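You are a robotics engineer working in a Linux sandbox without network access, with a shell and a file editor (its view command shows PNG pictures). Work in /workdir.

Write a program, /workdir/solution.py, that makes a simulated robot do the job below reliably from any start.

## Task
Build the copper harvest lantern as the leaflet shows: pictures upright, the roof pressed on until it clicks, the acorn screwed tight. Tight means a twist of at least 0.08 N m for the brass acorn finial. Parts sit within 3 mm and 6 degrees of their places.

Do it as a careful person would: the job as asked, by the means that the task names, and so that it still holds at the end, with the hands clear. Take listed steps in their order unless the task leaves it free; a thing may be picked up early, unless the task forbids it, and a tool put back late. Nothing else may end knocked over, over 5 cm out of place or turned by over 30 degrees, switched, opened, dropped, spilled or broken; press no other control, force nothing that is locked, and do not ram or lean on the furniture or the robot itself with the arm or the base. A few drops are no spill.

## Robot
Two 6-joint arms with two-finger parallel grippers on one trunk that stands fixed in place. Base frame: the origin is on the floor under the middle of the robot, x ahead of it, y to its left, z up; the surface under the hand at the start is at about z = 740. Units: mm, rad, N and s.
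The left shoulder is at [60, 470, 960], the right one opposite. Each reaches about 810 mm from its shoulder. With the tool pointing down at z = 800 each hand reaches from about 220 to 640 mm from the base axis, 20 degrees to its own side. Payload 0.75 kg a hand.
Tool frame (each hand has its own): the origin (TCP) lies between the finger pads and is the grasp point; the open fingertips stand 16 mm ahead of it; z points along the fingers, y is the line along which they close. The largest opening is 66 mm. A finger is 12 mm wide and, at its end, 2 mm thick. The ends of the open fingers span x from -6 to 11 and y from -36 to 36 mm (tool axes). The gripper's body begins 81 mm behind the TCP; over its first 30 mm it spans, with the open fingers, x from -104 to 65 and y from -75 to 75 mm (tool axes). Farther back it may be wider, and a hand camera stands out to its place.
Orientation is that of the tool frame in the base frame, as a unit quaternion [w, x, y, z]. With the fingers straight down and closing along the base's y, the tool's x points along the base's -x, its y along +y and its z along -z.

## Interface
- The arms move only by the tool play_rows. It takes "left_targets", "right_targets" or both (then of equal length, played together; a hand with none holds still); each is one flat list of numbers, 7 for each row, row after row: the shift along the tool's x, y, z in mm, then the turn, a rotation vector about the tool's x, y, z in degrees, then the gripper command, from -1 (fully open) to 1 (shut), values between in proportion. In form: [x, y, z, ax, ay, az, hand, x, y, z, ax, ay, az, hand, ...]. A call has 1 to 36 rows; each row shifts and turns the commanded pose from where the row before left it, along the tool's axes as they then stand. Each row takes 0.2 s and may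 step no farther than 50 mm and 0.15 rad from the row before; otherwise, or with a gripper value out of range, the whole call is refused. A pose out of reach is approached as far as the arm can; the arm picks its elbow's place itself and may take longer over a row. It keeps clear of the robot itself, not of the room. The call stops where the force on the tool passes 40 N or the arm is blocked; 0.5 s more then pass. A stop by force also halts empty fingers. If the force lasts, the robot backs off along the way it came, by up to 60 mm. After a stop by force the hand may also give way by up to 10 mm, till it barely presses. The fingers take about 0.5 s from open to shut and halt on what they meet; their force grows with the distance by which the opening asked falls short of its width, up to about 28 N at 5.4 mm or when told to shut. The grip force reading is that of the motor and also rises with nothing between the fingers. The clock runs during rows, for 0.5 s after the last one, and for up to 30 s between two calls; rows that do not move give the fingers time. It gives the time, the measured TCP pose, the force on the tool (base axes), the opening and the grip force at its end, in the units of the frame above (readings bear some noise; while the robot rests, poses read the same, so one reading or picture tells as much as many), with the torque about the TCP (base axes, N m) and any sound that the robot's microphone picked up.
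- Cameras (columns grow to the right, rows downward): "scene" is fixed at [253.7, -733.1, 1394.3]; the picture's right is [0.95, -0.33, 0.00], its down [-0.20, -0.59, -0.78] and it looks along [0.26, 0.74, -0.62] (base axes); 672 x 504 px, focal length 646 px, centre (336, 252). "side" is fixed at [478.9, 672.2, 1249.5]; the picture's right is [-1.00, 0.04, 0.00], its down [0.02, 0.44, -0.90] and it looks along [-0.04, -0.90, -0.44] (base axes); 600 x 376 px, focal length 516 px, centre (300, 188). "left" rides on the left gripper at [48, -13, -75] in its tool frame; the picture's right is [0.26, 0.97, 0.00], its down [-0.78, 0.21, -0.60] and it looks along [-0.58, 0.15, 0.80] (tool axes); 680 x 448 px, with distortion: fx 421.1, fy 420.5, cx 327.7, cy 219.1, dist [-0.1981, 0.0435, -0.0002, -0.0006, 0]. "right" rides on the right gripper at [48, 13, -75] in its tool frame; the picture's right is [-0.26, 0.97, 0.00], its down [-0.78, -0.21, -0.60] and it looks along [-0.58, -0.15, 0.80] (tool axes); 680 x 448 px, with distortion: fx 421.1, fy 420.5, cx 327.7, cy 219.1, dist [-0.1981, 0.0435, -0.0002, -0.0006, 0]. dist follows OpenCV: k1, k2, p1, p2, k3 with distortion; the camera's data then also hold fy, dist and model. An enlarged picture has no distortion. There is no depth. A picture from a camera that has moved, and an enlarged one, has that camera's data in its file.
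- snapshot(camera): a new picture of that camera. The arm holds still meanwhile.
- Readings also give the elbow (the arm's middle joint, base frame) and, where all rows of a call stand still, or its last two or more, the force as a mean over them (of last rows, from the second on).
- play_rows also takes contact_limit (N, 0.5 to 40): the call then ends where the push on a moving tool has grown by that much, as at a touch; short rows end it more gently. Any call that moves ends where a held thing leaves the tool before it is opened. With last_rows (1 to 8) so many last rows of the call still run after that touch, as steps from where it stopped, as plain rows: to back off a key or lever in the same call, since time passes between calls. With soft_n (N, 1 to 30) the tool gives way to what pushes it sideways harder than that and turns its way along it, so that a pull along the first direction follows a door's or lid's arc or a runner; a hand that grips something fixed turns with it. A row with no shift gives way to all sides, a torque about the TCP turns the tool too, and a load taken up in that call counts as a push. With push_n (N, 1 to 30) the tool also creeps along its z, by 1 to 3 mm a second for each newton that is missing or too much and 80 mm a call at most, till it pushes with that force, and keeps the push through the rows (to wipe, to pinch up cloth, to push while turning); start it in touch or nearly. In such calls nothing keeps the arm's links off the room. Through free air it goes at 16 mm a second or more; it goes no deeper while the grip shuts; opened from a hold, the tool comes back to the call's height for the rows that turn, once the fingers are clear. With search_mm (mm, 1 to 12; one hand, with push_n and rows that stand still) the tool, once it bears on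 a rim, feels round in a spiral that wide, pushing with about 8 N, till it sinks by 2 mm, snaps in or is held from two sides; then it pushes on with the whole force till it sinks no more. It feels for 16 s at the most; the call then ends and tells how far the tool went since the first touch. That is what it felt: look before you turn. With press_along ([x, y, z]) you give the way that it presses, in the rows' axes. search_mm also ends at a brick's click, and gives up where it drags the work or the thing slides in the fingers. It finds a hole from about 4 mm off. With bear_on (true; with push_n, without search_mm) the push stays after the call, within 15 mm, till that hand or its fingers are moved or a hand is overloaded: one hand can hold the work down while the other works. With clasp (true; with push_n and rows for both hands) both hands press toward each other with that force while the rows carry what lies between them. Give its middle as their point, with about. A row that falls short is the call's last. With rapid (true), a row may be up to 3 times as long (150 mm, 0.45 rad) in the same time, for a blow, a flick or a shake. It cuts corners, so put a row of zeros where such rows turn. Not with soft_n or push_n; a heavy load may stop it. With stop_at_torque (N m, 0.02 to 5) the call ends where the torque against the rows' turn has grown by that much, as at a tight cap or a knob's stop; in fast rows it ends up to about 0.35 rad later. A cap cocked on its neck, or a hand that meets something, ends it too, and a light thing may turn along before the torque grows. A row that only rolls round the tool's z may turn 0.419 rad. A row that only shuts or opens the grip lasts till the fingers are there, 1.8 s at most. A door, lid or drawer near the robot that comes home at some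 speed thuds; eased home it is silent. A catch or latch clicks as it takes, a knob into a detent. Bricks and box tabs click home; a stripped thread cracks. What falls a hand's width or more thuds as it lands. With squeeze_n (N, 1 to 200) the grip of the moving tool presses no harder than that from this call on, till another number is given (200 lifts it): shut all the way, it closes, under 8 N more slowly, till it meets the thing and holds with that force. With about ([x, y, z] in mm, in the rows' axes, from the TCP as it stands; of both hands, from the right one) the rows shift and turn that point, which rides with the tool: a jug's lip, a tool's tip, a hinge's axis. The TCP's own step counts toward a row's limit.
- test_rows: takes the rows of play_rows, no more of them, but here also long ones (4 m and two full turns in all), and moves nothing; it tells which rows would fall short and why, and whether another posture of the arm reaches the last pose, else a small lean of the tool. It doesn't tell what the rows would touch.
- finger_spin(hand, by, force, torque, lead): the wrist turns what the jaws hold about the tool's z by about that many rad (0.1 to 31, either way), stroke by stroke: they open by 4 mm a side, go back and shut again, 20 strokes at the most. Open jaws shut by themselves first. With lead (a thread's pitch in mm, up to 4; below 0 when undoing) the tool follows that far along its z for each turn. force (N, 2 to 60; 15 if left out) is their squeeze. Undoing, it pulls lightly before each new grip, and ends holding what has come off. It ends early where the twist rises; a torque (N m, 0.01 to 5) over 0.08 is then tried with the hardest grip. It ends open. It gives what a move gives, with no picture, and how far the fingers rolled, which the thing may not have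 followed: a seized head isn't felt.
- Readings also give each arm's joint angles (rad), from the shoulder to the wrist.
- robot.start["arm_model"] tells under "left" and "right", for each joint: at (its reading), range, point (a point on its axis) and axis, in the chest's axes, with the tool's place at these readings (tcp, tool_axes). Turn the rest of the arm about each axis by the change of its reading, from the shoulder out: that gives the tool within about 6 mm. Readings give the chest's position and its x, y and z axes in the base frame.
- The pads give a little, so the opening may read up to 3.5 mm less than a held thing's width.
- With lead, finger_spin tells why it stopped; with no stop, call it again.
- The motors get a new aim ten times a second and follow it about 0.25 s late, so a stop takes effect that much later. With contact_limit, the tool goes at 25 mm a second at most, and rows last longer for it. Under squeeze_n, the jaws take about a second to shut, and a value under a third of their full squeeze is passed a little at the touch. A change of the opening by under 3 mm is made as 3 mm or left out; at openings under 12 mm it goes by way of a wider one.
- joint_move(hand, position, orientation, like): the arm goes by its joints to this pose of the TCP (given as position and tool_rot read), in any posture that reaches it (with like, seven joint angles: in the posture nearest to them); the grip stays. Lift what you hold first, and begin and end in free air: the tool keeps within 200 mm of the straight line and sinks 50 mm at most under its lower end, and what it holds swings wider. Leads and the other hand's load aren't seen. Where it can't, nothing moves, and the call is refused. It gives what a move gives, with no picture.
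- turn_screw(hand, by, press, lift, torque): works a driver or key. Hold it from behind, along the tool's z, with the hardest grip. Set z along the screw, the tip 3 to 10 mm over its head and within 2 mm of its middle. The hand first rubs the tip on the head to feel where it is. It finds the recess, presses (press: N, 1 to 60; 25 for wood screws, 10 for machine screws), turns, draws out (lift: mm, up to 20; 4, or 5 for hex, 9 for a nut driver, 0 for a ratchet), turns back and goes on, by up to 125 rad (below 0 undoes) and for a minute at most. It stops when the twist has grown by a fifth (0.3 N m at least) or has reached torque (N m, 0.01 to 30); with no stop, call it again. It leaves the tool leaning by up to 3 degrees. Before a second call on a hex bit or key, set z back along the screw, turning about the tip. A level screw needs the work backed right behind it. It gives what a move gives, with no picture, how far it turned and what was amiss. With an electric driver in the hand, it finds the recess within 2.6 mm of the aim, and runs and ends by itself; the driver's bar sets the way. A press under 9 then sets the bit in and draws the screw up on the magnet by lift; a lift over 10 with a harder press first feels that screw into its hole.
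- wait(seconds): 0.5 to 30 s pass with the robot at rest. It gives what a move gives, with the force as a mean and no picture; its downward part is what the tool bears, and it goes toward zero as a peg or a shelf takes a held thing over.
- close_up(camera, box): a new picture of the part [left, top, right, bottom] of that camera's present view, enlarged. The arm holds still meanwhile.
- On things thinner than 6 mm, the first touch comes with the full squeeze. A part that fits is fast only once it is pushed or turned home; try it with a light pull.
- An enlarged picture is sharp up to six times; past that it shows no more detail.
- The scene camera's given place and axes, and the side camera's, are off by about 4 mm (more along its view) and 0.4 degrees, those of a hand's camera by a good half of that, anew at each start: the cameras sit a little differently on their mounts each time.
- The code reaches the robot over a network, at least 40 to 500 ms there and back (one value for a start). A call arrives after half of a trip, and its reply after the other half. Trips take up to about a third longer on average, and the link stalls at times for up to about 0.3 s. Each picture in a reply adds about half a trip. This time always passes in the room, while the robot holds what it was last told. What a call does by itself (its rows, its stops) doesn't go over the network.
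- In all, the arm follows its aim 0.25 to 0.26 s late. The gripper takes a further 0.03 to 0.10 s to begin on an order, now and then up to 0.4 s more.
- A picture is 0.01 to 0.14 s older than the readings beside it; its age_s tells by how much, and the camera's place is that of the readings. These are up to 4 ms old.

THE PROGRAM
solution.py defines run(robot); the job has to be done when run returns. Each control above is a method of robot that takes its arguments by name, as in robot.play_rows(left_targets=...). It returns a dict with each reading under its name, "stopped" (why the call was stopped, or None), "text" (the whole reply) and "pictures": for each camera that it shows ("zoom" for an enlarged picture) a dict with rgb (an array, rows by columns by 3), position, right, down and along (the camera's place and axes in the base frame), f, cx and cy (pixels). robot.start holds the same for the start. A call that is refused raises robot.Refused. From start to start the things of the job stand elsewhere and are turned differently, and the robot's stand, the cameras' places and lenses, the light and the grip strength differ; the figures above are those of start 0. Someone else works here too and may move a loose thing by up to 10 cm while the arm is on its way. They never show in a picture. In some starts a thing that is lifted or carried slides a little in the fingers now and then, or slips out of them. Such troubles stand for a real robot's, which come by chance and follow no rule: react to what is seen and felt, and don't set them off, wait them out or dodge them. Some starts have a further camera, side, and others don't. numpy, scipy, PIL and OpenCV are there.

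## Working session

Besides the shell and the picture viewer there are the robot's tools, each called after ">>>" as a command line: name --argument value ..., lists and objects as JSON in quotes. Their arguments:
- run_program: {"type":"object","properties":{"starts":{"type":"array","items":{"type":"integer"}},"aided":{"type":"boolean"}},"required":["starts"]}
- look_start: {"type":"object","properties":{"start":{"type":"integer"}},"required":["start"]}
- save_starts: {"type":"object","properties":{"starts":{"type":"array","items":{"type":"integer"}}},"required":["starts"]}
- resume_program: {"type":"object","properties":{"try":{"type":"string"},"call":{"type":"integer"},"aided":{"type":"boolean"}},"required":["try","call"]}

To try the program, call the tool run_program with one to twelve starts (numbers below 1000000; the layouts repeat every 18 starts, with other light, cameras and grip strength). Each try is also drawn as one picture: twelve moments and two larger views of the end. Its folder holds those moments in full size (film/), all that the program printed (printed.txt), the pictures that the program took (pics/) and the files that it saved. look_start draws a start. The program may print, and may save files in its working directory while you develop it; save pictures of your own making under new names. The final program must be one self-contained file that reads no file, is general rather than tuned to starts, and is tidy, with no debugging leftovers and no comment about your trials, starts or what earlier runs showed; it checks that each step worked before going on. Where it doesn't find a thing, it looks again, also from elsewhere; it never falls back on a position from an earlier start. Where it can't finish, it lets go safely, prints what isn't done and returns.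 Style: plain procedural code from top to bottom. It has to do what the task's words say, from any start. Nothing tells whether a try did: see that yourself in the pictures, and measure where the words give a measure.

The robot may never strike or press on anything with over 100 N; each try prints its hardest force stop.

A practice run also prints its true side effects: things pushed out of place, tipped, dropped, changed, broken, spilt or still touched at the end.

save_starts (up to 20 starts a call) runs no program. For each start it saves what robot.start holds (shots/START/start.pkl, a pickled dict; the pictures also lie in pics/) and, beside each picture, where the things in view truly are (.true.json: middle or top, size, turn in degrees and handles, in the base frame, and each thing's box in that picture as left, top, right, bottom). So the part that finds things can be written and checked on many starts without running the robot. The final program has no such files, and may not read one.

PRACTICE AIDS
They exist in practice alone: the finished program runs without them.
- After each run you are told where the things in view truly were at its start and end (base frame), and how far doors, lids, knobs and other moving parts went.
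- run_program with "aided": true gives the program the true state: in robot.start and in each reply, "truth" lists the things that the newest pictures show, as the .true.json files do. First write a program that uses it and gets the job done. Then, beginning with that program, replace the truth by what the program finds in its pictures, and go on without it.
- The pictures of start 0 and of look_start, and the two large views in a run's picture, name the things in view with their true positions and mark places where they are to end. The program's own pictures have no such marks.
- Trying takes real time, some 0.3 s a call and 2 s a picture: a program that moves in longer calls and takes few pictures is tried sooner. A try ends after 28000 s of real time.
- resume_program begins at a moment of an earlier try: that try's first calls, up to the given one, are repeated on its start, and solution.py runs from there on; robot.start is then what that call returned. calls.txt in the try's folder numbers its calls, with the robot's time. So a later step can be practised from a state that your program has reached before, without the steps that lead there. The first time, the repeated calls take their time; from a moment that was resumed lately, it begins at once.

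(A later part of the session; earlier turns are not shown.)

```bash
cd /workdir && cat src/70* src/75*
```

```text
# ---------------------------------------------------------------- planning a move

PAD_MIDDLE, FINGERTIP = 2.5, 16.0
TILTS = np.radians([0, 10, -10, 20, -20, 30, -30, 40, -40, 44, -44, 50, -50, 55, -55, 63, -63])
ROUND = np.radians(np.arange(0, 360, 15))
QUARTERS = np.radians([0, 90, 180, 270])
LEAST_ROOM, APPROACH, HOP = 3.0, 70.0, 55.0
UP = np.array([0.0, 0.0, 1.0])


def grip_pose(point, yaw, tilt, ahead=0.0, across=PAD_MIDDLE):
    """The tool pose, tilted about its closing line, that has this point between its pads."""
    return pose(point) @ spin(z=yaw) @ spin(y=np.pi + tilt) @ shift(-across, 0, -ahead)


def low_grip(point, yaw, tilt, floor, across=PAD_MIDDLE):
    """The grip on this point that reaches as far past it as a floor at this height allows."""
    past = (point[2] - floor - 6 * abs(np.sin(tilt))) / np.cos(tilt)
    return grip_pose(point, yaw, tilt, FINGERTIP - np.clip(past, 2, 16), across)


def is_upright(place):
    return place[2, 2] > 0.9


def grips(thing):
    """The ways to take a thing as it lies now: the tool's pose in its axes, the width, and a cost."""
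    kind, found = thing.kind, []
    if not is_upright(thing.pose):
        along = np.arctan2(thing.pose[1, 2], thing.pose[0, 2])
        for height, yaw, tilt in product([12] if kind == "acorn" else (55, 35, 14), ROUND, TILTS):
            tool = low_grip(carry(thing.pose, (0, 0, height)), along + yaw, tilt, TABLE + 1.5)
            width = 2 * np.abs(carry(inverse(tool) @ thing.pose, thing.shape.skin)[:, 1]).max()
            if width < 55:
                found.append((inverse(thing.pose) @ tool, width, 8 * abs(np.sin(yaw))))
    elif kind in PANE_HALF:
        found = [(grip_pose((x, 0, PANE_HEIGHT - 10), yaw, tilt), 3.6, abs(x) / 12 + 6 * tilt ** 2)
                 for x, yaw, tilt in product((0, -14, 14), (0, np.pi), TILTS[:7])]
    elif kind == "candle":
        found = [(grip_pose((0, 0, 60), yaw, tilt), 40, 0) for yaw, tilt in product(ROUND, TILTS)]
    elif kind == "ring":
        found = [(low_grip((0, 0, 5.8), yaw, tilt, 1.0), 56.6, 0) for yaw, tilt in product(ROUND, TILTS)]
    elif kind == "acorn":
        found = [(low_grip((0, 0, 12), yaw, tilt, 4.5, 0), 26.5, 0) for yaw, tilt in product(ROUND, TILTS)]
    elif kind == "roof":
        found = [(low_grip((0, 0, 47), yaw, tilt, 35.5), 35.2, 0) for yaw, tilt in product(QUARTERS, TILTS)]
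    elif kind == "frame":
        found = [(grip_pose((48 * a, 36 * b, 90), yaw, tilt), 14, 0)
                 for a, b, yaw, tilt in product(SIGNS, SIGNS, QUARTERS, TILTS[:9])]
    return [Record(pose=grip, width=width, opening=min(WIDEST, width + 20),
                   cost=cost + 4 * (1 + (thing.pose @ grip)[2, 2])) for grip, width, cost in found]


def way_room(tools, opening, others):
    """The least clearance of the hand on the straight ways through these poses."""
    least = AURA
    for a, b in zip(tools, tools[1:]):
        step = between(a, b)
        for t in np.linspace(0, 1, int(length(step[:3]) / 14) + 2):
            least = min(least, hand_clearance(a @ motion(step * t), opening, others))
            if least < LEAST_ROOM:
                return least
    return least


def room_cost(room):
    return np.inf if room < LEAST_ROOM else 12 / room


def stand_off(arm, tool, step):
    """The tool's pose a step away, and its cost; it is drawn in, square to the jaws, if need be."""
    back = unit(np.cross(tool[:3, 1], (0, 0, 1)))
    back *= np.sign(back @ (arm.shoulder - tool[:3, 3]))
    poses = np.array([pose(step + back * way) @ tool for way in (0, 25, 50, 80)])
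    costs = strain(joints_for(arm, poses)) + 0.5 * np.arange(4)
    return poses[costs.argmin()], costs.min()


def ways_to_take(thing):
    """Each hand and grip in reach of a thing, with the tool's poses before it, at it and over it.

    A hand comes along its fingers or, if it is much tilted, also from above. After repeated
    setbacks chance has a share in the costs, so that other ways get tried.
    """
    height = PANE_HEIGHT + 12 if thing.where == "holder" else 60
    for arm in arms.values():
        if arm.load is thing:
            tool, grip = tool_pose(arm), Record(pose=inverse(thing.held), width=arm.opening)
            yield Record(thing=thing, arm=arm, grip=grip, near=tool, take=tool, above=tool, room=AURA, cost=0.0)
            return
    for arm, grip in product(arms.values(), grips(thing)):
        take = thing.pose @ grip.pose
        cost = grip.cost + strain(joints_for(arm, np.array([take, shift(z=20) @ take]))).max()
        cost += 4 * len(setbacks[1:]) * chance.random()
        if np.isfinite(cost) and carry(take, HAND_BODY)[:, 2].min() > TABLE - 1:
            above, last = stand_off(arm, take, UP * height)
            for extra, side in enumerate([-take[:3, 2], UP][:1 + (take[2, 2] > -0.9)]):
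                near, first = stand_off(arm, take, APPROACH * side)
                if np.isfinite(first + last):
                    yield Record(thing=thing, arm=arm, grip=grip, near=near, take=take, above=above, room=None,
                                 cost=cost + max(first, last) + extra)


def plan_move(thing, goals, entry, costs=0.0, tilt=1.15):
    """The best way to take a thing and bring it to one of these poses, or None.

    It comes down from the entry's height, with the tool tilted no more than given.
    """
    goals, others, options = np.array(goals), others_than(thing), []
    for way in ways_to_take(thing):
        puts = goals @ way.grip.pose
        totals = (way.cost + costs + strain(joints_for(way.arm, puts))
                  + strain(joints_for(way.arm, shift(z=entry) @ puts)) + 4 * (1 + puts[:, 2, 2]))
        if -puts[0, 2, 2] > np.cos(tilt) and carry(puts[0], HAND_BODY)[:, 2].min() > TABLE - 1:
            options += [(totals[k], way, k) for k in np.argsort(totals)[:60] if totals[k] < np.inf]
    best = Record(cost=np.inf)
    for cost, way, k in sorted(options, key=lambda option: option[0])[:3000]:
        if cost + 2 * room_cost(20) > best.cost:
            break
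        if way.room is None:
            way.room = way_room([way.near, way.take, shift(z=20) @ way.take, way.above], way.grip.opening, others)
        if cost + room_cost(way.room) < best.cost:
            put = goals[k] @ way.grip.pose
            room = way_room([put, shift(z=entry) @ put], min(WIDEST, way.grip.width + 10), others)
            cost += room_cost(way.room) + room_cost(room)
            if cost < best.cost:
                best = Record(**{**vars(way), "cost": cost}, goal=goals[k], choice=k, entry=entry)
    return best if np.isfinite(best.cost) else None


def plan_drag(handle, shifts, others):
    """The best way to take a thing and slide it along the table to each of these shifts; or None."""
    best = Record(cost=np.inf)
    for way in ways_to_take(handle):
        tools = [way.take] + [pose(step) @ way.take for step in shifts]
        leave, cost = stand_off(way.arm, tools[-1], -APPROACH * way.take[:3, 2])
        cost += way.cost + strain(joints_for(way.arm, np.array(tools))).max()
        if cost < best.cost and all(line(way.arm, a, b, 40) for a, b in zip(tools, tools[1:])):
            cost += room_cost(way_room([way.near, way.take], way.grip.opening, others_than(handle)))
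            cost += room_cost(way_room(tools + [leave], way.grip.opening, others))
            if cost < best.cost:
                best = Record(**{**vars(way), "cost": cost}, shifts=shifts, leave=leave)
    return best if np.isfinite(best.cost) else None


# ---------------------------------------------------------------- planning the use of the table

SPOTS = np.stack(np.meshgrid(np.arange(200.0, 700, 10), np.arange(-380.0, 490, 10), indexing="ij"), -1)


def spot_cells(points):
    cells = np.clip(np.rint((points - SPOTS[0, 0]) / 10).astype(int), 0, np.array(SPOTS.shape[:2]) - 1)
    return cells[..., 0], cells[..., 1]


def footprint(thing):
    return thinned(carry(thing.pose, thing.shape.skin)[:, :2], 8)


def footprint_gaps(thing, points):
    """For each spot, how near these points would be to a thing that is slid there."""
    local = (points - SPOTS[:, :, None]) @ thing.pose[:2, :2]
    return length(np.maximum(np.abs(local) - thing.shape.high[:2], 0)).min(-1)


def upright_strain(arm, height, farther=0.0):
    """For each spot, the strain of a hand that points down at this height, a bit farther out."""
    away = unit(SPOTS - arm.shoulder[:2])
    tools = np.zeros((*SPOTS.shape[:2], 4, 4))
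    tools[..., :2, 0], tools[..., :2, 1] = -away, away[..., ::-1] * (-1, 1)
    tools[..., :2, 3], tools[..., 2, 2:], tools[..., 3, 3] = SPOTS + farther * away, (-1, TABLE + height), 1
    return strain(joints_for(arm, tools))


def plan_way(thing, spot_costs, fixed, movable):
    """The best spot to slide a thing to, by at most two straight legs.

    Gives the cost, the legs' ends and those movable things that are in the way.
    """
    start, reach = thing.pose[:2, 3], np.abs(thing.pose[0, :2]) @ thing.shape.high[:2]
    furniture = np.minimum(SPOTS[..., 0] - min(PLATFORM_FRONT + reach, start[0] - 12),
                           max(LEAFLET_FOOT - reach, start[0] + 12) - SPOTS[..., 0])
    gaps = np.dstack([np.min([furniture] + [footprint_gaps(thing, footprint(other)) for other in fixed], axis=0)]
                     + [footprint_gaps(thing, footprint(other)) for other in movable])

    order = np.argsort(spot_costs, axis=None)[:600:2]
    ends, turns = SPOTS.reshape(-1, 2)[order], np.r_[[start], SPOTS[::4, ::4].reshape(-1, 2)]
    least = np.clip(gaps[spot_cells(start)] - 4, 1, 16)
    first = (gaps[spot_cells(np.linspace(start, turns, 40))] < least).any(0)
    turns, first = turns[~first[:, 0]], first[~first[:, 0]]
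    touched = first[:, None] | (gaps[spot_cells(np.linspace(turns[:, None], ends[None], 40))] < least).any(0)
    costs = (spot_costs.ravel()[order] + (length(turns - start)[:, None] + length(turns[:, None] - ends)) / 150
             + 0.3 * (length(turns - start) > 0)[:, None] + 3 * touched[..., 1:].sum(-1))
    costs[touched[..., 0]] = np.inf
    if not np.isfinite(costs).any():
        return np.inf, [], []
    i, k = np.unravel_index(costs.argmin(), costs.shape)
    return costs[i, k], [turns[i], ends[k]], [other for other, hit in zip(movable, touched[i, k, 1:]) if hit]


def loose_things():
    return [thing for thing in things.values() if thing.where == "table" and thing.kind not in ("frame", "holder")]


def swept(thing, shifts):
    """The ground that a thing covers while it is slid to each of these shifts in turn."""
    ends = np.r_[[(0, 0, 0)], shifts][:, :2]
    steps = np.vstack([np.linspace(a, b, 12) for a, b in zip(ends, ends[1:])])
    return thinned((footprint(thing) + steps[:, None]).reshape(-1, 2), 12)


def plan_holder():
    """The hand that is to take the panes, and the shift of the holder that brings them in its reach."""
    holder, choices = things["holder"], []
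    toward = -np.sign(holder.pose[0, 1]) * holder.pose[:3, 1] * (1, 1, 0)
    panes = sorted(riders(holder), key=lambda pane: toward @ pane.pose[:3, 3])
    for way in (0, 40, 70, 100, 130, 160, 190):
        ways = [list(ways_to_take(moved(pane, pose(way * toward) @ pane.pose))) for pane in panes[:2]]
        for arm in arms.values():
            worst = max(min((one.cost for one in options if one.arm is arm), default=np.inf) for options in ways)
            choices.append((worst + way / 50 + 2 * (way > 0), arm, way * toward))
    return min(choices, key=lambda choice: choice[0])[1:]


def work_spot_costs(hand, holder_ground):
    """For each spot, how awkward it would be for this hand to build the lantern there."""
    frame = things["frame"]
    costs = upright_strain(hand, POST_TOP + PANE_HEIGHT, 40)
    costs += np.maximum(0, length(SPOTS - hand.other.shoulder[:2]) - 540) / 25 + np.maximum(0, 285 - SPOTS[..., 0]) / 15
    costs += 8 * np.maximum(0, 1 - footprint_gaps(frame, holder_ground) / 70) ** 2
    for other in loose_things():
        costs += np.clip(70 - footprint_gaps(frame, footprint(other)), 0, 40) / 30
    return costs


def handy_places(thing, keep_free=()):
    """Free poses on the table from which a hand, pointing down, can take a thing to the lantern.

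    For each hand, some of them are in its reach.
    """
    cell = spot_cells(things["frame"].pose[:2, 3])
    strains = [upright_strain(arm, 90) + np.maximum(0, 350 - length(SPOTS - arm.shoulder[:2])) / 20 for arm in arms.values()]
    costs = np.min([own + min(6, upright_strain(arm, 205)[cell]) for own, arm in zip(strains, arms.values())], axis=0)
    costs += np.maximum(0, 300 - SPOTS[..., 0]) / 10 + length(SPOTS - middle(thing)[:2]) / 250
    home = footprint(moved(things["holder"], things["holder"].home))
    crowd = [(footprint(other), 120 if other.shape.high[2] > 60 else 60) for other in others_than(thing)]
    for points, wanted in crowd + [(points, 120) for points in (*keep_free, home)]:
        gap = length(points - SPOTS[:, :, None]).min(-1) - max(thing.shape.high[:2]) * 1.2
        costs += np.where(gap < 12, np.inf, np.maximum(0, wanted - 20 - gap) / 20)
    spots, costs = SPOTS[::3, ::3].reshape(-1, 2), costs[::3, ::3].ravel()
    best = np.unique([np.argsort(costs + np.minimum(own[::3, ::3].ravel(), 12))[:30] for own in strains])
    best = best[costs[best] < np.inf]
    return np.array([on_table(*spots[k], yaw) for k in best for yaw in ROUND]), np.repeat(costs[best], len(ROUND))


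def plan_relay(thing, keep_free=()):
    """How to stand a thing on a handy spot; failing that, how to lay it so that it can be stood up."""
    goals, costs = handy_places(thing, keep_free)
    plan = plan_move(thing, goals, HOP, costs)
    if plan is not None or is_upright(thing.pose):
        return plan
    lying = goals @ next(rest for rest in thing.shape.rests if not is_upright(rest))
    facing = np.max([dot(unit(arm.shoulder - lying[:, :3, 3]), lying[:, :3, 2]) for arm in arms.values()], axis=0)
    lying_costs = costs + 6 * (1 - facing)
    for _ in range(8):
        plan = plan_move(thing, lying, HOP, lying_costs)
        if plan is None or plan_move(moved(thing, plan.goal), goals, HOP, costs):
            break
        lying_costs[length(lying[:, :3, 3] - plan.goal[:3, 3]) < 50] = np.inf
    return plan


# ---------------------------------------------------------------- keeping track of the things

IN_HAND = ([2, 0.7, 2], [0.008, 0.04, 0.008])
COARSE, FINE = (8, 5, 3.5, 2.5, 1.5, 1.2), (2.5, 1.5, 1.2)
SIDE_STEPS = {"hand": {0: (3.5, 7, 11), 2: (3.5, 7, 11), 3: (0.016,), 4: (0.05, 0.13)},
              "holder": {0: (3.5, 7, 11), 3: (0.035, 0.07)},
              "table": {0: (3,), 1: (3,)}, "lantern": {0: (3,), 1: (3,), 2: (3,)}}


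def place_at(thing, place):
    for rider in riders(thing):
        rider.pose = place @ inverse(thing.pose) @ rider.pose
    thing.pose = place


def refit(views, loose, reaches=COARSE):
    """Fits things to the views, each as far as the table, a slot or a hand leaves it free."""
    before, hands = [thing.pose for thing in loose], [arm for arm in arms.values() if arm.load is not None]
    for thing in loose:
        loosen_resting(thing)
    for arm in hands:
        loosen(arm.load, IN_HAND, tool_pose(arm))
    fit(views, loose, reaches=reaches)
    for thing, old, new in zip(loose, before, [thing.pose for thing in loose]):
        thing.pose = old
        place_at(thing, new)
    for arm in hands:
        arm.load.held = inverse(tool_pose(arm)) @ arm.load.pose


def views_of(points, names):
    """Enlarged pictures of these points from those of the cameras that can see them."""
    views = []
    for name in names:
        view = present_view(name)
        seen = in_picture(view, pixels(view, points)) & ~behind_platform(view.pose[:3, 3], points)
        for arm in arms.values():
            if arm.name != name:
                seen &= ~blocked(arm_balls(arm, arm.q, arm.opening), view.pose[:3, 3], points)
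        if seen.mean() > 0.3:
            views.append(close_up(name, points))
    return views


def locate(views, thing):
    """Fits a thing to the views. As a fit may catch on a parallel edge, it tries the neighbouring ones too."""
    def trial(place, reaches=FINE):
        copies = [copy_of(view) for view in views]
        place_at(thing, place)
        refit(copies, [thing], reaches)
        hits, total = evidence(copies, thing)
        return Record(pose=thing.pose, share=hits / total, merit=hits ** 2 / total)

    best = trial(thing.pose)
    steps = [thing.pivot @ motion(sign * size * np.eye(6)[axis]) @ inverse(thing.pivot) for sign in SIGNS
             for axis, sizes in SIDE_STEPS[thing.where].items() for size in sizes]
    while best.share < 0.88:
        rival = max([trial(best.pose, COARSE)] + [trial(step @ best.pose) for step in steps], key=lambda one: one.merit)
        NOTE(f"{best.share:.2f} {rival.merit / (best.merit + 1e-9):.2f}")
        if rival.merit < 1.1 * best.merit + 1:
            break
        best = rival
    place_at(thing, best.pose)
    refit(views, [thing], FINE)


def measure_load(arm, views, base=None):
    """Measures how a thing lies in the fingers, where it may have slid, and where its base is."""
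    CASE("load", views, arm.name, base and base.name)
    thing, start = arm.load, arm.load.pose
    if base is not None:
        before = base.pose
        locate(views, base)
        print("   base", between(before, base.pose) * DEG, support(views, base), NOTES())
        expect_seen(views, base)
    locate(views, thing)
    refit(views, [thing] if base is None else [base, thing], FINE)
    print("   load", between(start, thing.pose) * DEG, support(views, thing), *[f"{v.camera.name} {support([v], thing):.2f}" for v in views], NOTES())
    KEEP(views)


def lose_track(thing):
    """Notes that a thing has to be sought anew, and with it the holder or the frame that it was in."""
    if thing.where == "lantern":
        things["frame"].astray, thing.seat = True, inverse(things["frame"].pose) @ thing.pose
    elif thing.where == "holder":
        things["holder"].astray = True
    thing.where, thing.astray = "table", True


def expect_seen(views, thing):
    """Raises the alarm if the views ought to show a thing and do not."""
    if evidence(views, thing)[1] > 30 and showing(views, thing) < FAIR:
        KEEP(views)
        lose_track(thing)
        raise Trouble(f"the {thing.name} is not where it was")


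def sits_at(views, thing, place):
    """Whether the views show a part down in its seat in the lantern, which guides it sideways."""
    trial = Record(**{**vars(thing), "pose": place, "where": "lantern"})
    locate(views, trial)
    print("   seated", thing.name, between(place, trial.pose) * DEG, showing(views, trial), NOTES())
    return alike(thing.shape, place, trial.pose, 8, 0.07) and trial.pose[2, 3] < place[2, 3] + 2.5 and showing(views, trial) > 0.44


def with_riders(thing):
    """A stand-in for a thing together with all that rides on it."""
    solids = [solid(carry(inverse(thing.pose) @ rider.pose, one.corners)) for rider in riders(thing) for one in rider.shape.bulk]
    group = moved(thing, thing.pose)
    if solids:
        group.shape = make_shape(thing.shape.solids + solids, thing.shape.colour, 1)
    return group


def empty_slots():
    taken = [pane.pose[:3, 3] for pane in riders(things["holder"])]
    slots = [things["holder"].pose @ shift(0, y, SLOT_FLOOR) for y in SLOTS]
    return [slot for slot in slots if all(length(slot[:3, 3] - spot) > 25 for spot in taken)]


def find_again(thing, views):
    """Seeks a thing, with what rides on it: in its seat, in the holder's slots and on the table."""
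    if thing.seat is not None:
        place = things["frame"].pose @ thing.seat
        if sits_at(best_views(moved(thing, place), views, 4), thing, place):
            thing.pose, thing.where, thing.astray = place, "lantern", False
            return
    group, carried = with_riders(thing), riders(thing)
    for rider in carried:
        del things[rider.name]
    as_before = [thing.pose] if carry(thing.pose, thing.shape.skin)[:, 2].min() < TABLE + 4 else []
    found = [(*try_places(group, as_before + likely_places(group, views), views), "table")]
    if thing.kind in PANE_HALF:
        found += [(*try_places(thing, [slot], views, IN_SLOT, slot), "holder") for slot in empty_slots()]
    things.update({rider.name: rider for rider in carried})
    quality, place, where = max(found, key=lambda one: one[0])
    print("   find again", thing.name, quality, place[:3, 3], where)
    if quality > FAIR:
        if thing.shape.turns == 2 and is_upright(place) and place[:3, 0] @ thing.pose[:3, 0] < 0:
            place = place @ spin(z=np.pi)
        place_at(thing, place)
        thing.where, thing.astray = where, False


def is_gone(thing, views):
    """Whether the views ought to show a thing that stands on the table, and do not."""
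    in_sight = sum((m.weight * m.outer).sum() for m in match_all(views, [thing], 2.6))
    quality = try_places(thing, [thing.pose], views, pivot=pose(middle(thing)))[0]
    NOTE(f"{thing.name[:5]} {in_sight:.0f} {quality:.2f}")
    return in_sight > 20 and quality < 0.35 * in_sight / (in_sight + 6)


def check_table():
    """Makes sure that the things are still where they were, and seeks those that are not."""
    views = [snapshot(name) for name in fixed_cameras()]
    for thing in things.values():
        thing.astray = thing.astray or (thing.where == "table" and is_gone(thing, views))
    print("   table:", NOTES())
    views = []
    for turn in TURNS:
        astray = [thing for thing in things.values() if thing.astray]
        if astray:
            views += look_around(turn)
            for thing in sorted(astray, key=lambda thing: (thing.kind not in ("frame", "holder"), -thing.shape.radius)):
                find_again(thing, views)
    for thing in things.values():
        if thing.astray:
            raise Trouble(f"the {thing.name} is not to be found")


def watch_postures(arm, points):
    """Postures from which the hand's camera has these points in view, the best first."""
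    centre, tools, costs = points.mean(0), [], []
    for bearing, height, distance, roll in product(ROUND, np.radians([12, 25, 40]), (230, 290, 370, 470),
                                                   np.radians([0, 45, -45, 90, -90, 180])):
        camera = pose(centre) @ spin(z=bearing) @ spin(x=-np.pi / 2 - height) @ spin(z=np.pi + roll) @ shift(z=-distance)
        tools.append(camera @ inverse(arm.mount))
        costs.append(distance / 80 + abs(height - 0.4))
    postures = joints_for(arm, np.array(tools))
    costs = costs + strain(postures) + 0.3 * np.abs(postures - arm.q).max(1)
    return [(costs[k], postures[k]) for k in np.argsort(costs) if costs[k] < np.inf]


def post_watch(arm, points, busy):
    """Places a hand to watch these points, across the scene camera's view and clear of the other hand's busy poses."""
    busy, centre, best = joints_for(arm.other, np.array(busy)), points.mean(0), (np.inf, arm.rest)
    balls = arm_balls(arm.other, busy[0], arm.other.opening)
    around = [thing for thing in standing() if length(middle(thing)[:2] - centre[:2]) > 70]
    for cost, q in watch_postures(arm, points):
        if cost > best[0]:
            break
        tool = tool_pose(arm, q)
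        eye = (tool @ arm.mount)[:3, 3]
        if min(arm_gap(arm, q, other_q) for other_q in busy) > 30 and hand_clearance(tool, WIDEST, things.values()) > 25:
            cost += 8 * (blocked(balls, eye, points) | hidden_by(around, eye, points) | behind_platform(eye, points)).mean()
            cost += 1.5 * (unit((eye - centre)[:2]) @ unit((cameras["scene"].eye - centre)[:2])) ** 2
            best = min(best, (cost, q), key=lambda choice: choice[0])
    if np.abs(best[1] - arm.q).max() > 0.1:
        travel(arm, best[1])
```

```bash
cd /workdir && cat src/80* src/90*
```

```text
# ---------------------------------------------------------------- taking, sliding and setting down

def make_way(arm, tools):
    """Sends the other arm to rest if it is in the way of these tool poses."""
    if min(arm_gap(arm, q, arm.other.q) for q in joints_for(arm, np.array(tools))) < 25:
        go_to_rest(arm.other)


def look_at(arm, thing):
    """Corrects a thing's pose with the hand's own camera and with the others that can see it."""
    others = [name for name in cameras if name != arm.name]
    views, before = [snapshot(arm.name)] + views_of(carry(thing.pose, thing.shape.skin), others), thing.pose
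    CASE("look", views, arm.name, thing.name)
    locate(views, thing)
    print("   look", thing.name, between(before, thing.pose) * DEG, agreement(views, [thing]), support(views, thing), len(views), NOTES())
    expect_seen(views, thing)


def shut_on(arm, thing, width):
    set_jaws(arm, 0)
    pause()
    if not max(1.5, width - 6) < arm.opening < width + 3:
        print("   opening", arm.opening, width)
        lose_track(thing)
        raise Trouble(f"the {thing.name} is not between the fingers")


def take_hold(plan):
    """Goes to a thing in two stages, with a look after each, and shuts the fingers on it."""
    arm, thing, grip = plan.arm, plan.thing, plan.grip
    make_way(arm, [plan.near, plan.take, plan.above])
    travel(arm, joints_for(arm, plan.near))
    look_at(arm, thing)
    set_jaws(arm, grip.opening)
    close = pose(32 * unit((plan.near - plan.take)[:3, 3])) @ thing.pose @ grip.pose
    expect_free(slide(arm, close))
    settle(arm, close, 1.2)
    look_at(arm, thing)
    take = thing.pose @ grip.pose
    expect_free(slide(arm, take, 8))
    settle(arm, take, 0.8)
    shut_on(arm, thing, grip.width)
    miss = between(tool_pose(arm), take)
    print("   took", arm.opening, miss * DEG)
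    thing.held, thing.width = motion(miss * (1, 0, 1, 0, 1, 0)) @ inverse(grip.pose), arm.opening
    thing.taken_at, thing.where, arm.load = thing.pose, "hand", thing


def pick_up(plan):
    if plan.thing.where != "hand":
        take_hold(plan)
        arm, take = plan.arm, tool_pose(plan.arm)
        expect_free(slide(arm, shift(z=20) @ take, 7))
        expect_free(slide(arm, pose(take[:3, 3] - plan.take[:3, 3]) @ plan.above))


def holding(arm, place):
    """The tool's pose at which what it holds has this pose."""
    return place @ inverse(arm.load.held)


def let_go(arm, where, gap=12.0):
    ease_off(arm)
    arm.load.where, arm.load = where, None
    set_jaws(arm, arm.opening + gap)
    pause()


def withdraw(arm, step):
    """Takes the open hand away by this step, straight at first, and then opens it wide."""
    expect_free(slide(arm, pose(22 * unit(step)) @ tool_pose(arm), 8))
    expect_free(slide(arm, stand_off(arm, tool_pose(arm), step - 22 * unit(step))[0]))
    set_jaws(arm, WIDEST)


def drag(plan, base):
    """Slides the frame by one of its posts, or the holder by one of its panes."""
    arm, handle = plan.arm, plan.thing
    print("drag", base.name, arm.name, np.array(plan.shifts).round().tolist(), plan.cost)
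    make_way(arm, [pose(step) @ plan.take for step in plan.shifts] + [plan.leave])
    where = handle.where
    take_hold(plan)
    take = tool_pose(arm)
    try:
        for step in plan.shifts:
            expect_free(slide(arm, pose(step) @ take, 12, free=False))
    finally:
        way = (tool_pose(arm) - take)[:3, 3] * (1, 1, 0)
        let_go(arm, where, 16)
        handle.pose = handle.taken_at
        place_at(base, pose(way) @ base.pose)
    withdraw(arm, -APPROACH * take[:3, 2])
    look_at(arm, base)


def set_down(plan, where="table"):
    """Stands what the hand holds at the plan's goal."""
    arm, thing = plan.arm, plan.thing
    make_way(arm, [shift(z=height) @ holding(arm, plan.goal) for height in (0, plan.entry)])
    travel(arm, joints_for(arm, holding(arm, shift(z=plan.entry) @ plan.goal)))
    measure_load(arm, views_of(carry(thing.pose, thing.shape.skin), cameras))
    hover = holding(arm, shift(z=6 if where == "table" else 20) @ plan.goal)
    expect_free(slide(arm, hover, 12))
    settle(arm, hover, 1.0 if where == "table" else 0.4, thing.held[2, 3])
    slide(arm, holding(arm, shift(z=-1.5) @ plan.goal), 3, free=False)
    print("   set down", between(plan.goal, thing.pose) * DEG)
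    let_go(arm, where, 16)
    thing.pose = pose(np.r_[thing.pose[:2, 3], plan.goal[2, 3]], plan.goal[:3, :3])
    withdraw(arm, plan.entry * UP)
    look_at(arm, thing)


def move_aside(thing, keep_free=()):
    """Stands a thing on a free and handy spot, or a pane in an empty slot."""
    pane = thing.kind in PANE_HALF
    if pane:
        plan = plan_move(thing, [slot @ spin(z=yaw) for slot in empty_slots() for yaw in (0, np.pi)], PANE_HEIGHT + 12)
    else:
        plan = plan_relay(thing, keep_free)
    if plan is None:
        raise Trouble(f"no hand can move the {thing.name}")
    print("aside", thing.name, plan.arm.name, TILT(plan.take), TILT(plan.goal @ plan.grip.pose), plan.goal[:3, 3], plan.cost)
    pick_up(plan)
    set_down(plan, "holder" if pane else "table")


def empty_hands():
    for arm in arms.values():
        if arm.load is not None:
            move_aside(arm.load)


def recover():
    """After trouble: notes what has been lost, and takes the hands up and clear of the things."""
    pause()
    for arm in arms.values():
        if has_lost(arm):
            lose_track(arm.load)
            arm.load.pose, arm.load = arm.load.taken_at, None
        if arm.load is None and arm.asked == 0:
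            ease_off(arm)
            set_jaws(arm, arm.opening + 16)
        for _ in range(8):
            up, cost = stand_off(arm, tool_pose(arm), 20 * UP)
            if clearance(arm, arm.q) > 15 or np.isinf(cost) or line(arm, tool_pose(arm), up, 8) is None:
                break
            slide(arm, up, 8, free=False)
        if arm.load is None:
            set_jaws(arm, WIDEST)


# ---------------------------------------------------------------- the steps of the job

GROOVE_X, GROOVE_Y, ROOF_SEAT, ACORN_SEAT = 48.1, 36.1, 122.0, 58.5
SEATS = {
    "candle": Record(base="frame", places=[shift(z=BASE_TOP)], yaws=ROUND, gate=COLLAR_TOP - BASE_TOP, entry=126),
    "ring": Record(base="frame", places=[shift(z=COLLAR_TOP)], yaws=ROUND, gate=67, entry=120),
    "wide": Record(base="frame", places=[shift(0, side * GROOVE_Y, BASE_TOP) for side in SIGNS], yaws=QUARTERS[::2],
                   gate=POST_TOP - BASE_TOP, entry=126),
    "narrow": Record(base="frame", places=[shift(side * GROOVE_X, 0, BASE_TOP) for side in SIGNS], yaws=QUARTERS[1::2],
                     gate=POST_TOP - BASE_TOP, entry=126),
    "roof": Record(base="frame", places=[shift(z=ROOF_SEAT)], yaws=QUARTERS[::2], gate=POST_TOP - ROOF_SEAT, entry=30),
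    "acorn": Record(base="roof", places=[shift(z=ACORN_SEAT)], yaws=ROUND, gate=STUD_TOP - ACORN_SEAT, entry=28)}
STROKE_END, PITCH, TIGHT = 2.65, 0.8, 0.12


def bring_frame_near():
    """Slides the frame to where a hand can work on it from straight above and the other can watch."""
    frame, holder = things["frame"], things["holder"]
    hand, holder_shift = plan_holder()
    content = 1.0
    for _ in range(8):
        costs = work_spot_costs(hand, swept(holder, [holder_shift]))
        cost, way, in_the_way = plan_way(frame, costs, [holder], loose_things())
        print("frame", hand.name, holder_shift, costs[spot_cells(frame.pose[:2, 3])], cost, way, [t.name for t in in_the_way])
        if costs[spot_cells(frame.pose[:2, 3])] <= cost + content:
            return
        shifts = [np.r_[end - frame.pose[:2, 3], 0] for end in way]
        if in_the_way:
            move_aside(in_the_way[0], [swept(frame, shifts), swept(holder, [holder_shift])])
            continue
        for part in (shifts, [shifts[0], (shifts[0] + shifts[1]) / 2], shifts[:1]):
            plan = plan_drag(frame, part, others_than(frame))
            if plan is not None:
                drag(plan, frame)
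                content += 1.0
                break
    raise Trouble("the frame cannot be brought near")


def slide_holder(step):
    """Slides the holder, square to its slots, by the pane that is to go in last."""
    holder = things["holder"]
    ground = swept(holder, [step])
    for thing in loose_things():
        if length(ground[:, None] - footprint(thing)).min() < 20:
            move_aside(thing, [ground])
    others = [thing for thing in things.values() if thing.where != "holder" and thing is not holder]
    plan = plan_drag(next_panes()[-1], [step], others)
    if plan is None:
        raise Trouble("no hand can slide the holder")
    drag(plan, holder)


def bring_holder_near():
    step = plan_holder()[1]
    if step.any():
        slide_holder(step)


def put_holder_back():
    holder = things["holder"]
    if length((holder.home - holder.pose)[:2, 3]) > 30:
        normal = holder.pose[:3, 1] * (1, 1, 0)
        slide_holder(normal * (normal @ (holder.home - holder.pose)[:3, 3]))


def next_panes():
    """The panes that are not in the lantern yet: the wide ones first, and the far one of each kind first."""
    panes = [thing for thing in things.values() if thing.kind in PANE_HALF and thing.where != "lantern"]
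    return sorted(panes, key=lambda pane: (pane.kind == "narrow", pane.where != "hand", -pane.pose[0, 3]))


def free_seats(kind):
    """The poses, in the axes of its base, in which a part of this kind is at home."""
    spec = SEATS[kind]
    taken = [thing.pose[:3, 3] for thing in riders(things["frame"]) if thing.kind == kind]
    return [place @ spin(z=yaw) for place in spec.places for yaw in spec.yaws
            if all(length((things[spec.base].pose @ place)[:3, 3] - spot) > 20 for spot in taken)]


def foot_points(thing, place):
    """Points around the foot of a thing at this pose."""
    low, high = thing.shape.low - 8, thing.shape.high + 8
    return carry(place, np.array(list(product((low[0], high[0]), (low[1], high[1]), (-15, 35)))))


def bring_over_seat(thing):
    """Takes a part and holds it high over its seat, with the other hand watching; gives hand and seat."""
    spec, seats = SEATS[thing.kind], free_seats(thing.kind)
    base, screwed = things[spec.base], thing.kind == "acorn"
    for _ in range(4):
        plan = plan_move(thing, [base.pose @ seat for seat in seats], spec.entry, tilt=0.08 if screwed else 0.8)
        if plan is not None:
            break
        move_aside(thing)
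    else:
        raise Trouble(f"no hand can bring the {thing.name} to its place")
    print(thing.name, plan.arm.name, TILT(plan.take), plan.cost)
    arm, seat, thing.seat = plan.arm, seats[plan.choice], inverse(things["frame"].pose) @ plan.goal
    busy = [shift(z=height) @ plan.goal @ spin(z=yaw) @ plan.grip.pose
            for height in (spec.gate, spec.entry, 0) for yaw in (QUARTERS if screwed else [0])]
    post_watch(arm.other, foot_points(thing, shift(z=spec.gate) @ plan.goal), busy + [plan.near, plan.take, plan.above])
    pick_up(plan)
    travel(arm, joints_for(arm, holding(arm, shift(z=spec.entry) @ base.pose @ seat)))
    return arm, seat


def line_up_over(arm, base, seat, height):
    """Holds a part this high over its seat and corrects it until the pictures show it in line."""
    thing = arm.load
    for _ in range(4):
        goal = holding(arm, shift(z=height) @ base.pose @ seat)
        expect_free(slide(arm, goal, 12))
        settle(arm, goal, 0.4, thing.held[2, 3])
        measure_load(arm, views_of(foot_points(thing, thing.pose), cameras), base)
        miss = between(shift(z=height) @ base.pose @ seat, thing.pose)
        print("   over", miss * DEG)
        if length(miss[:2]) < 0.7 and length(miss[3:5]) < 0.02 and abs(miss[5]) * thing.shape.turns < 0.018:
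            break


def lower_to(arm, place, height, pace):
    """Lowers a part toward this height over a place, and tells how high it gets."""
    expect_free(slide(arm, holding(arm, shift(z=height) @ place), pace, free=False))
    print("   lower", height, between(place, arm.load.pose) * DEG, arm.force, sounds)
    return arm.load.pose[2, 3] - place[2, 3]


def enter(arm, seat, sunk):
    """Lowers a part until its foot has sunk so far into its seat; if it lands, lines it up anew."""
    thing, spec = arm.load, SEATS[arm.load.kind]
    base = things[spec.base]
    measure_load(arm, views_of(foot_points(thing, thing.pose), cameras), base)
    for _ in range(5):
        line_up_over(arm, base, seat, spec.gate + 4)
        if lower_to(arm, base.pose @ seat, spec.gate - sunk - 4, 3) < spec.gate - sunk:
            return
    raise Trouble(f"the {thing.name} does not go in")


def set_in(thing):
    """Sets a part into its seat in the frame, and sees that it sits there.

    The ring has play around the candle, so it is centred and let go just over its seat.
    """
    if thing.where == "lantern":
        return
    frame = things["frame"]
    arm, seat = bring_over_seat(thing)
    enter(arm, seat, 3.5)
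    if thing.kind == "ring":
        lower_to(arm, frame.pose @ seat, 4, 8)
        settle(arm, holding(arm, shift(z=1.5) @ frame.pose @ seat), 0.35)
    elif lower_to(arm, frame.pose @ seat, -3, 8) > 2.5:
        measure_load(arm, views_of(carry(thing.pose, thing.shape.skin), cameras), frame)
        if lower_to(arm, frame.pose @ seat, -7, 3) > 2.5:
            raise Trouble(f"the {thing.name} does not go all the way down")
    print("   let go", between(frame.pose @ seat, thing.pose) * DEG)
    let_go(arm, "lantern")
    thing.pose = frame.pose @ seat
    withdraw(arm, UP * max(40, TABLE + POST_TOP + 35 - tool_pose(arm)[2, 3]))
    views = views_of(carry(thing.pose, thing.shape.skin), cameras)
    refit(views, [frame], FINE)
    KEEP(views)
    if not sits_at(views, thing, thing.pose):
        lose_track(thing)
        raise Trouble(f"the {thing.name} does not sit in its place")


def set_pane_in(left_over):
    if len(next_panes()) > left_over:
        set_in(next_panes()[0])


def press_roof():
    """Presses the roof down with both fingertips on its chimney, harder and harder until it clicks."""
    roof, choices = things["roof"], []
    for arm, yaw in product(arms.values(), ROUND):
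        tool = roof.pose @ grip_pose((0, 0, CHIMNEY_TOP), yaw, 0, FINGERTIP)
        crosswise = abs(unit(tool[:2, 3] - arm.shoulder[:2]) @ tool[:2, 1])
        choices.append((strain(joints_for(arm, shift(z=40) @ tool)) + 3 * crosswise, arm, tool))
    _, arm, tool = min(choices, key=lambda choice: choice[0])
    print("press", arm.name, sounds)
    make_way(arm, [tool, shift(z=40) @ tool])
    travel(arm, joints_for(arm, shift(z=40) @ tool))
    grip = inverse(roof.pose) @ tool
    look_at(arm, roof)
    arm.asked = 15.0
    expect_free(slide(arm, shift(z=15) @ roof.pose @ grip))
    settle(arm, shift(z=15) @ roof.pose @ grip, 1.0)
    expect_free(slide(arm, shift(z=2) @ roof.pose @ grip, 4, free=False))
    for force in (10, 17, 24, 30, 30):
        if not has_clicked():
            play(arm, [arm.aim] * 8, push_n=force)
            lose_aim(arm)
            print("   push", force, between(roof.pose @ grip, tool_pose(arm)) * DEG, arm.force, sounds)
    withdraw(arm, 50 * UP)
    look_at(arm, roof)
    if not has_clicked():
        raise Trouble("the roof does not click")


def has_clicked():
    return any("snap" in sound or "click" in sound for sound in sounds)


def put_roof_on():
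    if things["roof"].where != "lantern":
        sounds.clear()
        set_in(things["roof"])
    if not has_clicked():
        press_roof()


def roll_to_start(arm):
    expect_free(roll(arm, -STROKE_END - arm.side * arm.q[5]))


def set_acorn_on():
    """Sets the acorn on the stud and gives it a first stroke, so that its thread holds it."""
    acorn, roof = things["acorn"], things["roof"]
    arm, seat = bring_over_seat(acorn)
    roll_to_start(arm)
    enter(arm, seat @ spin(z=heading(inverse(roof.pose @ seat) @ acorn.pose)), -1.5)
    expect_free(roll(arm, 2 * STROKE_END, 0.1))
    let_go(arm, "lantern", 14)
    acorn.hand, acorn.twists = arm, []


def acorn_grip(arm):
    """The tool's pose around the acorn on its stud, turned as the tool is now."""
    return pose(things["acorn"].pose[:3, 3] + (FINGERTIP + 4) * UP) @ spin(z=heading(tool_pose(arm))) @ spin(x=np.pi)


def extra_twist(acorn, count):
    """By how much the last twists exceed that of the free run, which is mostly the joint's friction."""
    return np.mean(acorn.twists[-count:]) - np.median(acorn.twists) if len(acorn.twists) > 8 else 0.0


def stroke(arm, acorn):
    """Turns the acorn as far as the wrist goes; tells whether it has got tight.

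    As the twist rises the steps get short and bear down, so that the lantern does not turn along.
    """
    pressed = 0.0
    while arm.side * arm.q[5] < STROKE_END - 0.1:
        step, press = (0.1, 0.8 * (pressed < 8)) if extra_twist(acorn, 1) > TIGHT / 3 else (0.3, 0.0)
        expect_free(play(arm, [arm.aim @ shift(z=press) @ spin(z=step)]))
        acorn.twists.append(arm.torque[2])
        acorn.pose[2, 3] -= PITCH * step / (2 * np.pi)
        pressed += press
        NOTE(f"{arm.torque[2]:.2f}")
        if extra_twist(acorn, 3) > TIGHT:
            return True
    return False


def screw_acorn_tight():
    """Screws the acorn on, stroke by stroke, and sees that it sits down on the chimney."""
    acorn, roof = things["acorn"], things["roof"]
    if acorn.where != "lantern":
        set_acorn_on()
    arm = acorn.hand
    if length((tool_pose(arm) - acorn_grip(arm))[:3, 3]) > 12:
        travel(arm, joints_for(arm, shift(z=45) @ acorn_grip(arm)))
        look_at(arm, acorn)
    for _ in range(12):
        roll_to_start(arm)
        acorn.pose[2, 3] = max(acorn.pose[2, 3], roof.pose[2, 3] + CHIMNEY_TOP)
        settle(arm, acorn_grip(arm), 0.6)
        shut_on(arm, acorn, acorn.width)
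        tight = stroke(arm, acorn)
        print("   stroke", len(acorn.twists), NOTES().replace(" |", ""), carry(inverse(roof.pose), tool_pose(arm)[:3, 3]), extra_twist(acorn, 3))
        acorn.pose[:2, 3] = tool_pose(arm)[:2, 3]
        ease_off(arm)
        set_jaws(arm, acorn.width + 14)
        if tight:
            break
    else:
        raise Trouble("the acorn does not get tight")
    withdraw(arm, 60 * UP)
    views = look_around()
    before = things["frame"].pose
    find_again(things["frame"], views)
    print("   lantern moved", between(before, things["frame"].pose) * DEG)
    views = best_views(acorn, views, 5)
    locate(views, roof)
    KEEP(views)
    if not sits_at(views, acorn, roof.pose @ shift(z=ACORN_SEAT)):
        raise Trouble("the acorn does not sit down on the chimney")


# ---------------------------------------------------------------- the job

STEPS = (("bring the frame near", bring_frame_near),
         ("set the candle in its socket", lambda: set_in(things["candle"])),
         ("lay the berry ring over the candle", lambda: set_in(things["ring"])),
         ("bring the panes in reach", bring_holder_near),
         ("slide the first pumpkin pane in", lambda: set_pane_in(3)),
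         ("slide the second pumpkin pane in", lambda: set_pane_in(2)),
         ("slide the first leaf pane in", lambda: set_pane_in(1)),
         ("put the holder back", put_holder_back),
         ("slide the second leaf pane in", lambda: set_pane_in(0)),
         ("press the roof on until it clicks", put_roof_on),
         ("screw the acorn on tight", screw_acorn_tight))


def attempt(step, tries=6):
    """Does a step; after trouble, gets clear, looks again and tries anew."""
    setbacks.clear()
    while True:
        try:
            check_table()
            empty_hands()
            return step()
        except (Trouble, robot.Refused) as trouble:
            print(f"Trouble: {trouble}.")
            setbacks.append(trouble)
            recover()
            if len(setbacks) == tries:
                raise


def leave_tidy():
    """Puts down whatever a hand still holds and takes both arms clear."""
    for arm in arms.values():
        try:
            if arm.load is not None:
                move_aside(arm.load)
            go_to_rest(arm)
        except (Trouble, robot.Refused) as trouble:
            print(f"Trouble: {trouble}.")


def run(the_robot):
    meet_robot(the_robot)
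    to_do = list(STEPS)
    try:
        survey()
        while to_do:
            SAVE(len(STEPS) - len(to_do))
            attempt(to_do[0][1])
            del to_do[0]
    except (Trouble, robot.Refused) as trouble:
        print(f"Giving up: {trouble}.")
    leave_tidy()
    print("Not done: " + "; ".join(name for name, _ in to_do) + "." if to_do else "The lantern is built.")
```

```bash
cd /workdir && cat dev/jl.py dev/sum.sh dev/keep.py dev/hooks.py dev/ed.py dev/build.py; ls runs | tail -30; df -h /workdir | tail -1
```

```text
"""log follow() calls of a run by replay -> /tmp/jl_RUN.pkl (uses the run's own solution.py)"""
import sys,os,pickle; sys.path.insert(0,'/workdir/dev')
import rp, numpy as np
run=sys.argv[1]; d=rp.run_dir(run); os.makedirs(f'/tmp/rep{run}',exist_ok=True); os.chdir(f'/tmp/rep{run}')
S={}; exec(compile(open(d+'/solution.py').read(),'solution.py','exec'),S); L=[]
S['KEEP']=lambda v:None; S['save_state']=lambda *a:None
_f=S['follow']
def follow(arm,path,free=True,**o):
    q0=arm.q.copy(); b=arm.bias.copy(); f=arm.friction.copy(); aim0=S['read_joints'](arm,arm.aim)
    r=_f(arm,path,free,**o)
    way,last=np.zeros(6),q0
    for q in path:
        mv=np.abs(q-last)>0.0007; way,last=np.where(mv,np.sign(q-last),way),np.where(mv,q,last)
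    L.append(dict(n=S['robot'].n,arm=arm.name,q0=q0,goal=path[-1],q=arm.q.copy(),way=way,bias=b,fr=f,free=free,rows=len(path),aim0=aim0,
        sag=S['sag'](arm,path[-1])-arm.bias,who=sys._getframe(2).f_code.co_name,load=arm.load and arm.load.kind,stopped=bool(r['stopped'])))
    return r
S['follow']=follow
S['run'](rp.Replay(run)); pickle.dump(L,open(f'/tmp/jl_{run}.pkl','wb')); print(len(L))
#!/bin/bash
# dev/sum.sh RUN [starts]
r=$1; shift
for d in $(ls -d /workdir/runs/${r}_start* | sort -V); do s=${d##*start}; if [ -n "$1" ] && [[ ! " $* " =~ " $s " ]]; then continue; fi
echo "== $s: $(grep -c '\] aside' $d/log.txt) aside; $(grep -E 'cpu|built|Not done' $d/log.txt | cut -d']' -f2 | cut -c1-60 | tr '\n' ' ')"
grep -E "Trouble|Giving|CRASH|Error|find again|opening" $d/log.txt | grep -v "find again frame" | sed 's/; the commanded.*//; s/a move was stopped: //' | cut -c1-140 | uniq -f1 | head -14; done
def KEEP(views):
    ims=[]
    for v in views:
        im=(v.rgb-12).clip(0,255).astype(np.uint8).copy()
        for t in things.values():
            o=outline(v,t)
            for u,k in zip(pixels(v,carry(t.pose,o.points)),o.outer): cv2.circle(im,tuple(np.round(u*8).astype(int)),9,(0,255,0) if k else (0,255,255),-1,cv2.LINE_AA,3)
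        s=min(480/im.shape[1],400/im.shape[0]); im=cv2.resize(im,None,fx=s,fy=s,interpolation=cv2.INTER_AREA)
        ims.append(np.pad(im,((0,400-im.shape[0]),(0,480-im.shape[1]),(0,0))))
    if ims: cv2.imwrite(f"fit_{robot.n:03d}.jpg",np.hstack(ims)[...,::-1])
DEG = np.array([1, 1, 1, 57.3, 57.3, 57.3])
def TILT(T): return int(round(np.degrees(np.arccos(np.clip(-T[2,2],-1,1)))))
_notes=[]
def NOTE(s): _notes.append(s)
def NOTES(): s=' | '.join(_notes); _notes.clear(); return s
def SAVE(k): print('STEP',k,STEPS[k][0]); save_state()
def CASE(kind, views, *names):
    save_state(f'state_{robot.n:03d}.pkl'); open('cases.txt','a').write(repr((kind, robot.n, [v.n for v in views], names))+'\n')


# ---------------------------------------------------------------- development only
import pickle as _pickle, time as _time, traceback as _tb
class _Tape:
    def __init__(s, r): s.r = r; s.start = r.start; s.Refused = r.Refused; s.f = open('tape.pkl', 'wb'); s.n = 0; s.put('start', {}, r.start)
    def put(s, name, kw, reply):
        reply = dict(reply)
        if 'pictures' in reply:
            reply['pictures'] = {k: {**p, 'rgb': None} for k, p in reply['pictures'].items()}
        reply.pop('truth', None); _pickle.dump((name, {k: (len(v) if k.endswith('targets') else v) for k, v in kw.items()}, reply), s.f); s.f.flush()
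    def __getattr__(s, name):
        def call(**kw):
            s.n += 1
            try: reply = getattr(s.r, name)(**kw)
            except s.Refused as e: s.put(name, kw, {'refused': str(e)}); raise
            s.put(name, kw, reply); return reply
        return call
_run = run
import builtins as _b
_log = open('log.txt', 'a') if not os.environ.get('NOLOG') else None
def print(*a):
    a = [round(float(x), 2) if isinstance(x, (float, np.floating)) else x for x in a]
    _b.print(f"[{getattr(robot, 'n', 0)}]", *a, file=_log, flush=True)
def run(r):
    np.set_printoptions(precision=2, suppress=True, linewidth=200)
    cv2.setNumThreads(1); t = _time.process_time()
    try: _run(r if type(r).__name__ == 'Replay' else _Tape(r))
    except Exception as e: print(_tb.format_exc()); _b.print('CRASH', repr(e)[:150])
    print('cpu', round(_time.process_time() - t))
def save_state(path=None):
    import copy
    keep = [(c, c.wide) for c in cameras.values()]; shapes = [(t, t.shape) for t in things.values()]
    for c, w in keep: c.wide = Record(camera=c, given=w.given, focal=w.focal, centre=w.centre, size=w.size)
    for t, _ in shapes: t.shape = None
    _pickle.dump((arms, cameras, things), open(path or f'state_{robot.n:03d}.pkl', 'wb'))
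    for c, w in keep: c.wide = w
    for t, s in shapes: t.shape = s
def load_state(r, run, n):
    global robot
    import glob
    robot = r
    for table, saved in zip((arms, cameras, things), _pickle.load(open(glob.glob(f'/workdir/runs/{run}*/state_{n:03d}.pkl')[0], 'rb'))):
        table.clear(); table.update(saved)
    for t in things.values(): t.shape = SHAPES[t.kind]
_make_view = make_view
def make_view(name, picture):
    v = _make_view(name, picture); v.n = getattr(robot, 'n', 0); return v
def sub(f,a,b):
    import glob
    f=glob.glob(f'/workdir/src/{f}*')[0]; s=open(f).read(); assert s.count(a)==1,(f,s.count(a),a); open(f,'w').write(s.replace(a,b))
def func(f,name,new):
    """replace top-level function"""
    import glob,re
    f=glob.glob(f'/workdir/src/{f}*')[0]; s=open(f).read()
    m=re.search(rf'^def {name}\(.*?(?=^\S|\Z)',s[:],re.S|re.M)
    # body ends at the next top-level statement
    start=m.start(); rest=s[start:]; lines=rest.split('\n'); k=1
    while k<len(lines) and (not lines[k] or lines[k][0] in ' )'): k+=1
    end=start+len('\n'.join(lines[:k]))+(1 if k<len(lines) else 0)
    open(f,'w').write(s[:start]+(new.strip('\n')+'\n\n\n' if new.strip() else '')+s[end:])
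import glob,sys
parts=[open(f).read() for f in sorted(glob.glob('/workdir/src/[0-9]*.py'))]
s=''.join(parts)
if 'final' not in sys.argv:
    extra=[open('/workdir/dev/'+a+'.py').read() for a in sys.argv[1:]]
    s='import os; os.environ["OMP_NUM_THREADS"]=os.environ["OPENBLAS_NUM_THREADS"]="1"\n'+s+''.join(extra)+open('/workdir/dev/hooks.py').read()
open('/workdir/solution.py','w').write(s); print(len(s.splitlines()),'lines')
025_start2
026_start1
026_start3
026_start4
026_start5
027_start5
028_start0
028_start10
028_start11
028_start12
028_start13
028_start14
028_start2
028_start3
028_start6
028_start7
028_start8
028_start9
029_start19
029_start20
029_start22
029_start24
029_start25
029_start26
029_start27
029_start28
029_start29
029_start33
029_start34
029_start35
/dev/vda        252G  5.5G   76G   7% /
```

```bash
cd /workdir && ls /tmp/jl_* ; (for s in 20 24 ; do python3 dev/jl.py 029_start$s; done > /tmp/a.txt 2>&1 &) ; for s in 22 26; do python3 dev/jl.py 029_start$s; done; sleep 20; cat /tmp/a.txt; ls /tmp/jl_*
```

```text
/tmp/jl_029_start19.pkl
/tmp/jl_029_start25.pkl
522
368
385
313
/tmp/jl_029_start19.pkl
/tmp/jl_029_start20.pkl
/tmp/jl_029_start22.pkl
/tmp/jl_029_start24.pkl
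/tmp/jl_029_start25.pkl
/tmp/jl_029_start26.pkl
```

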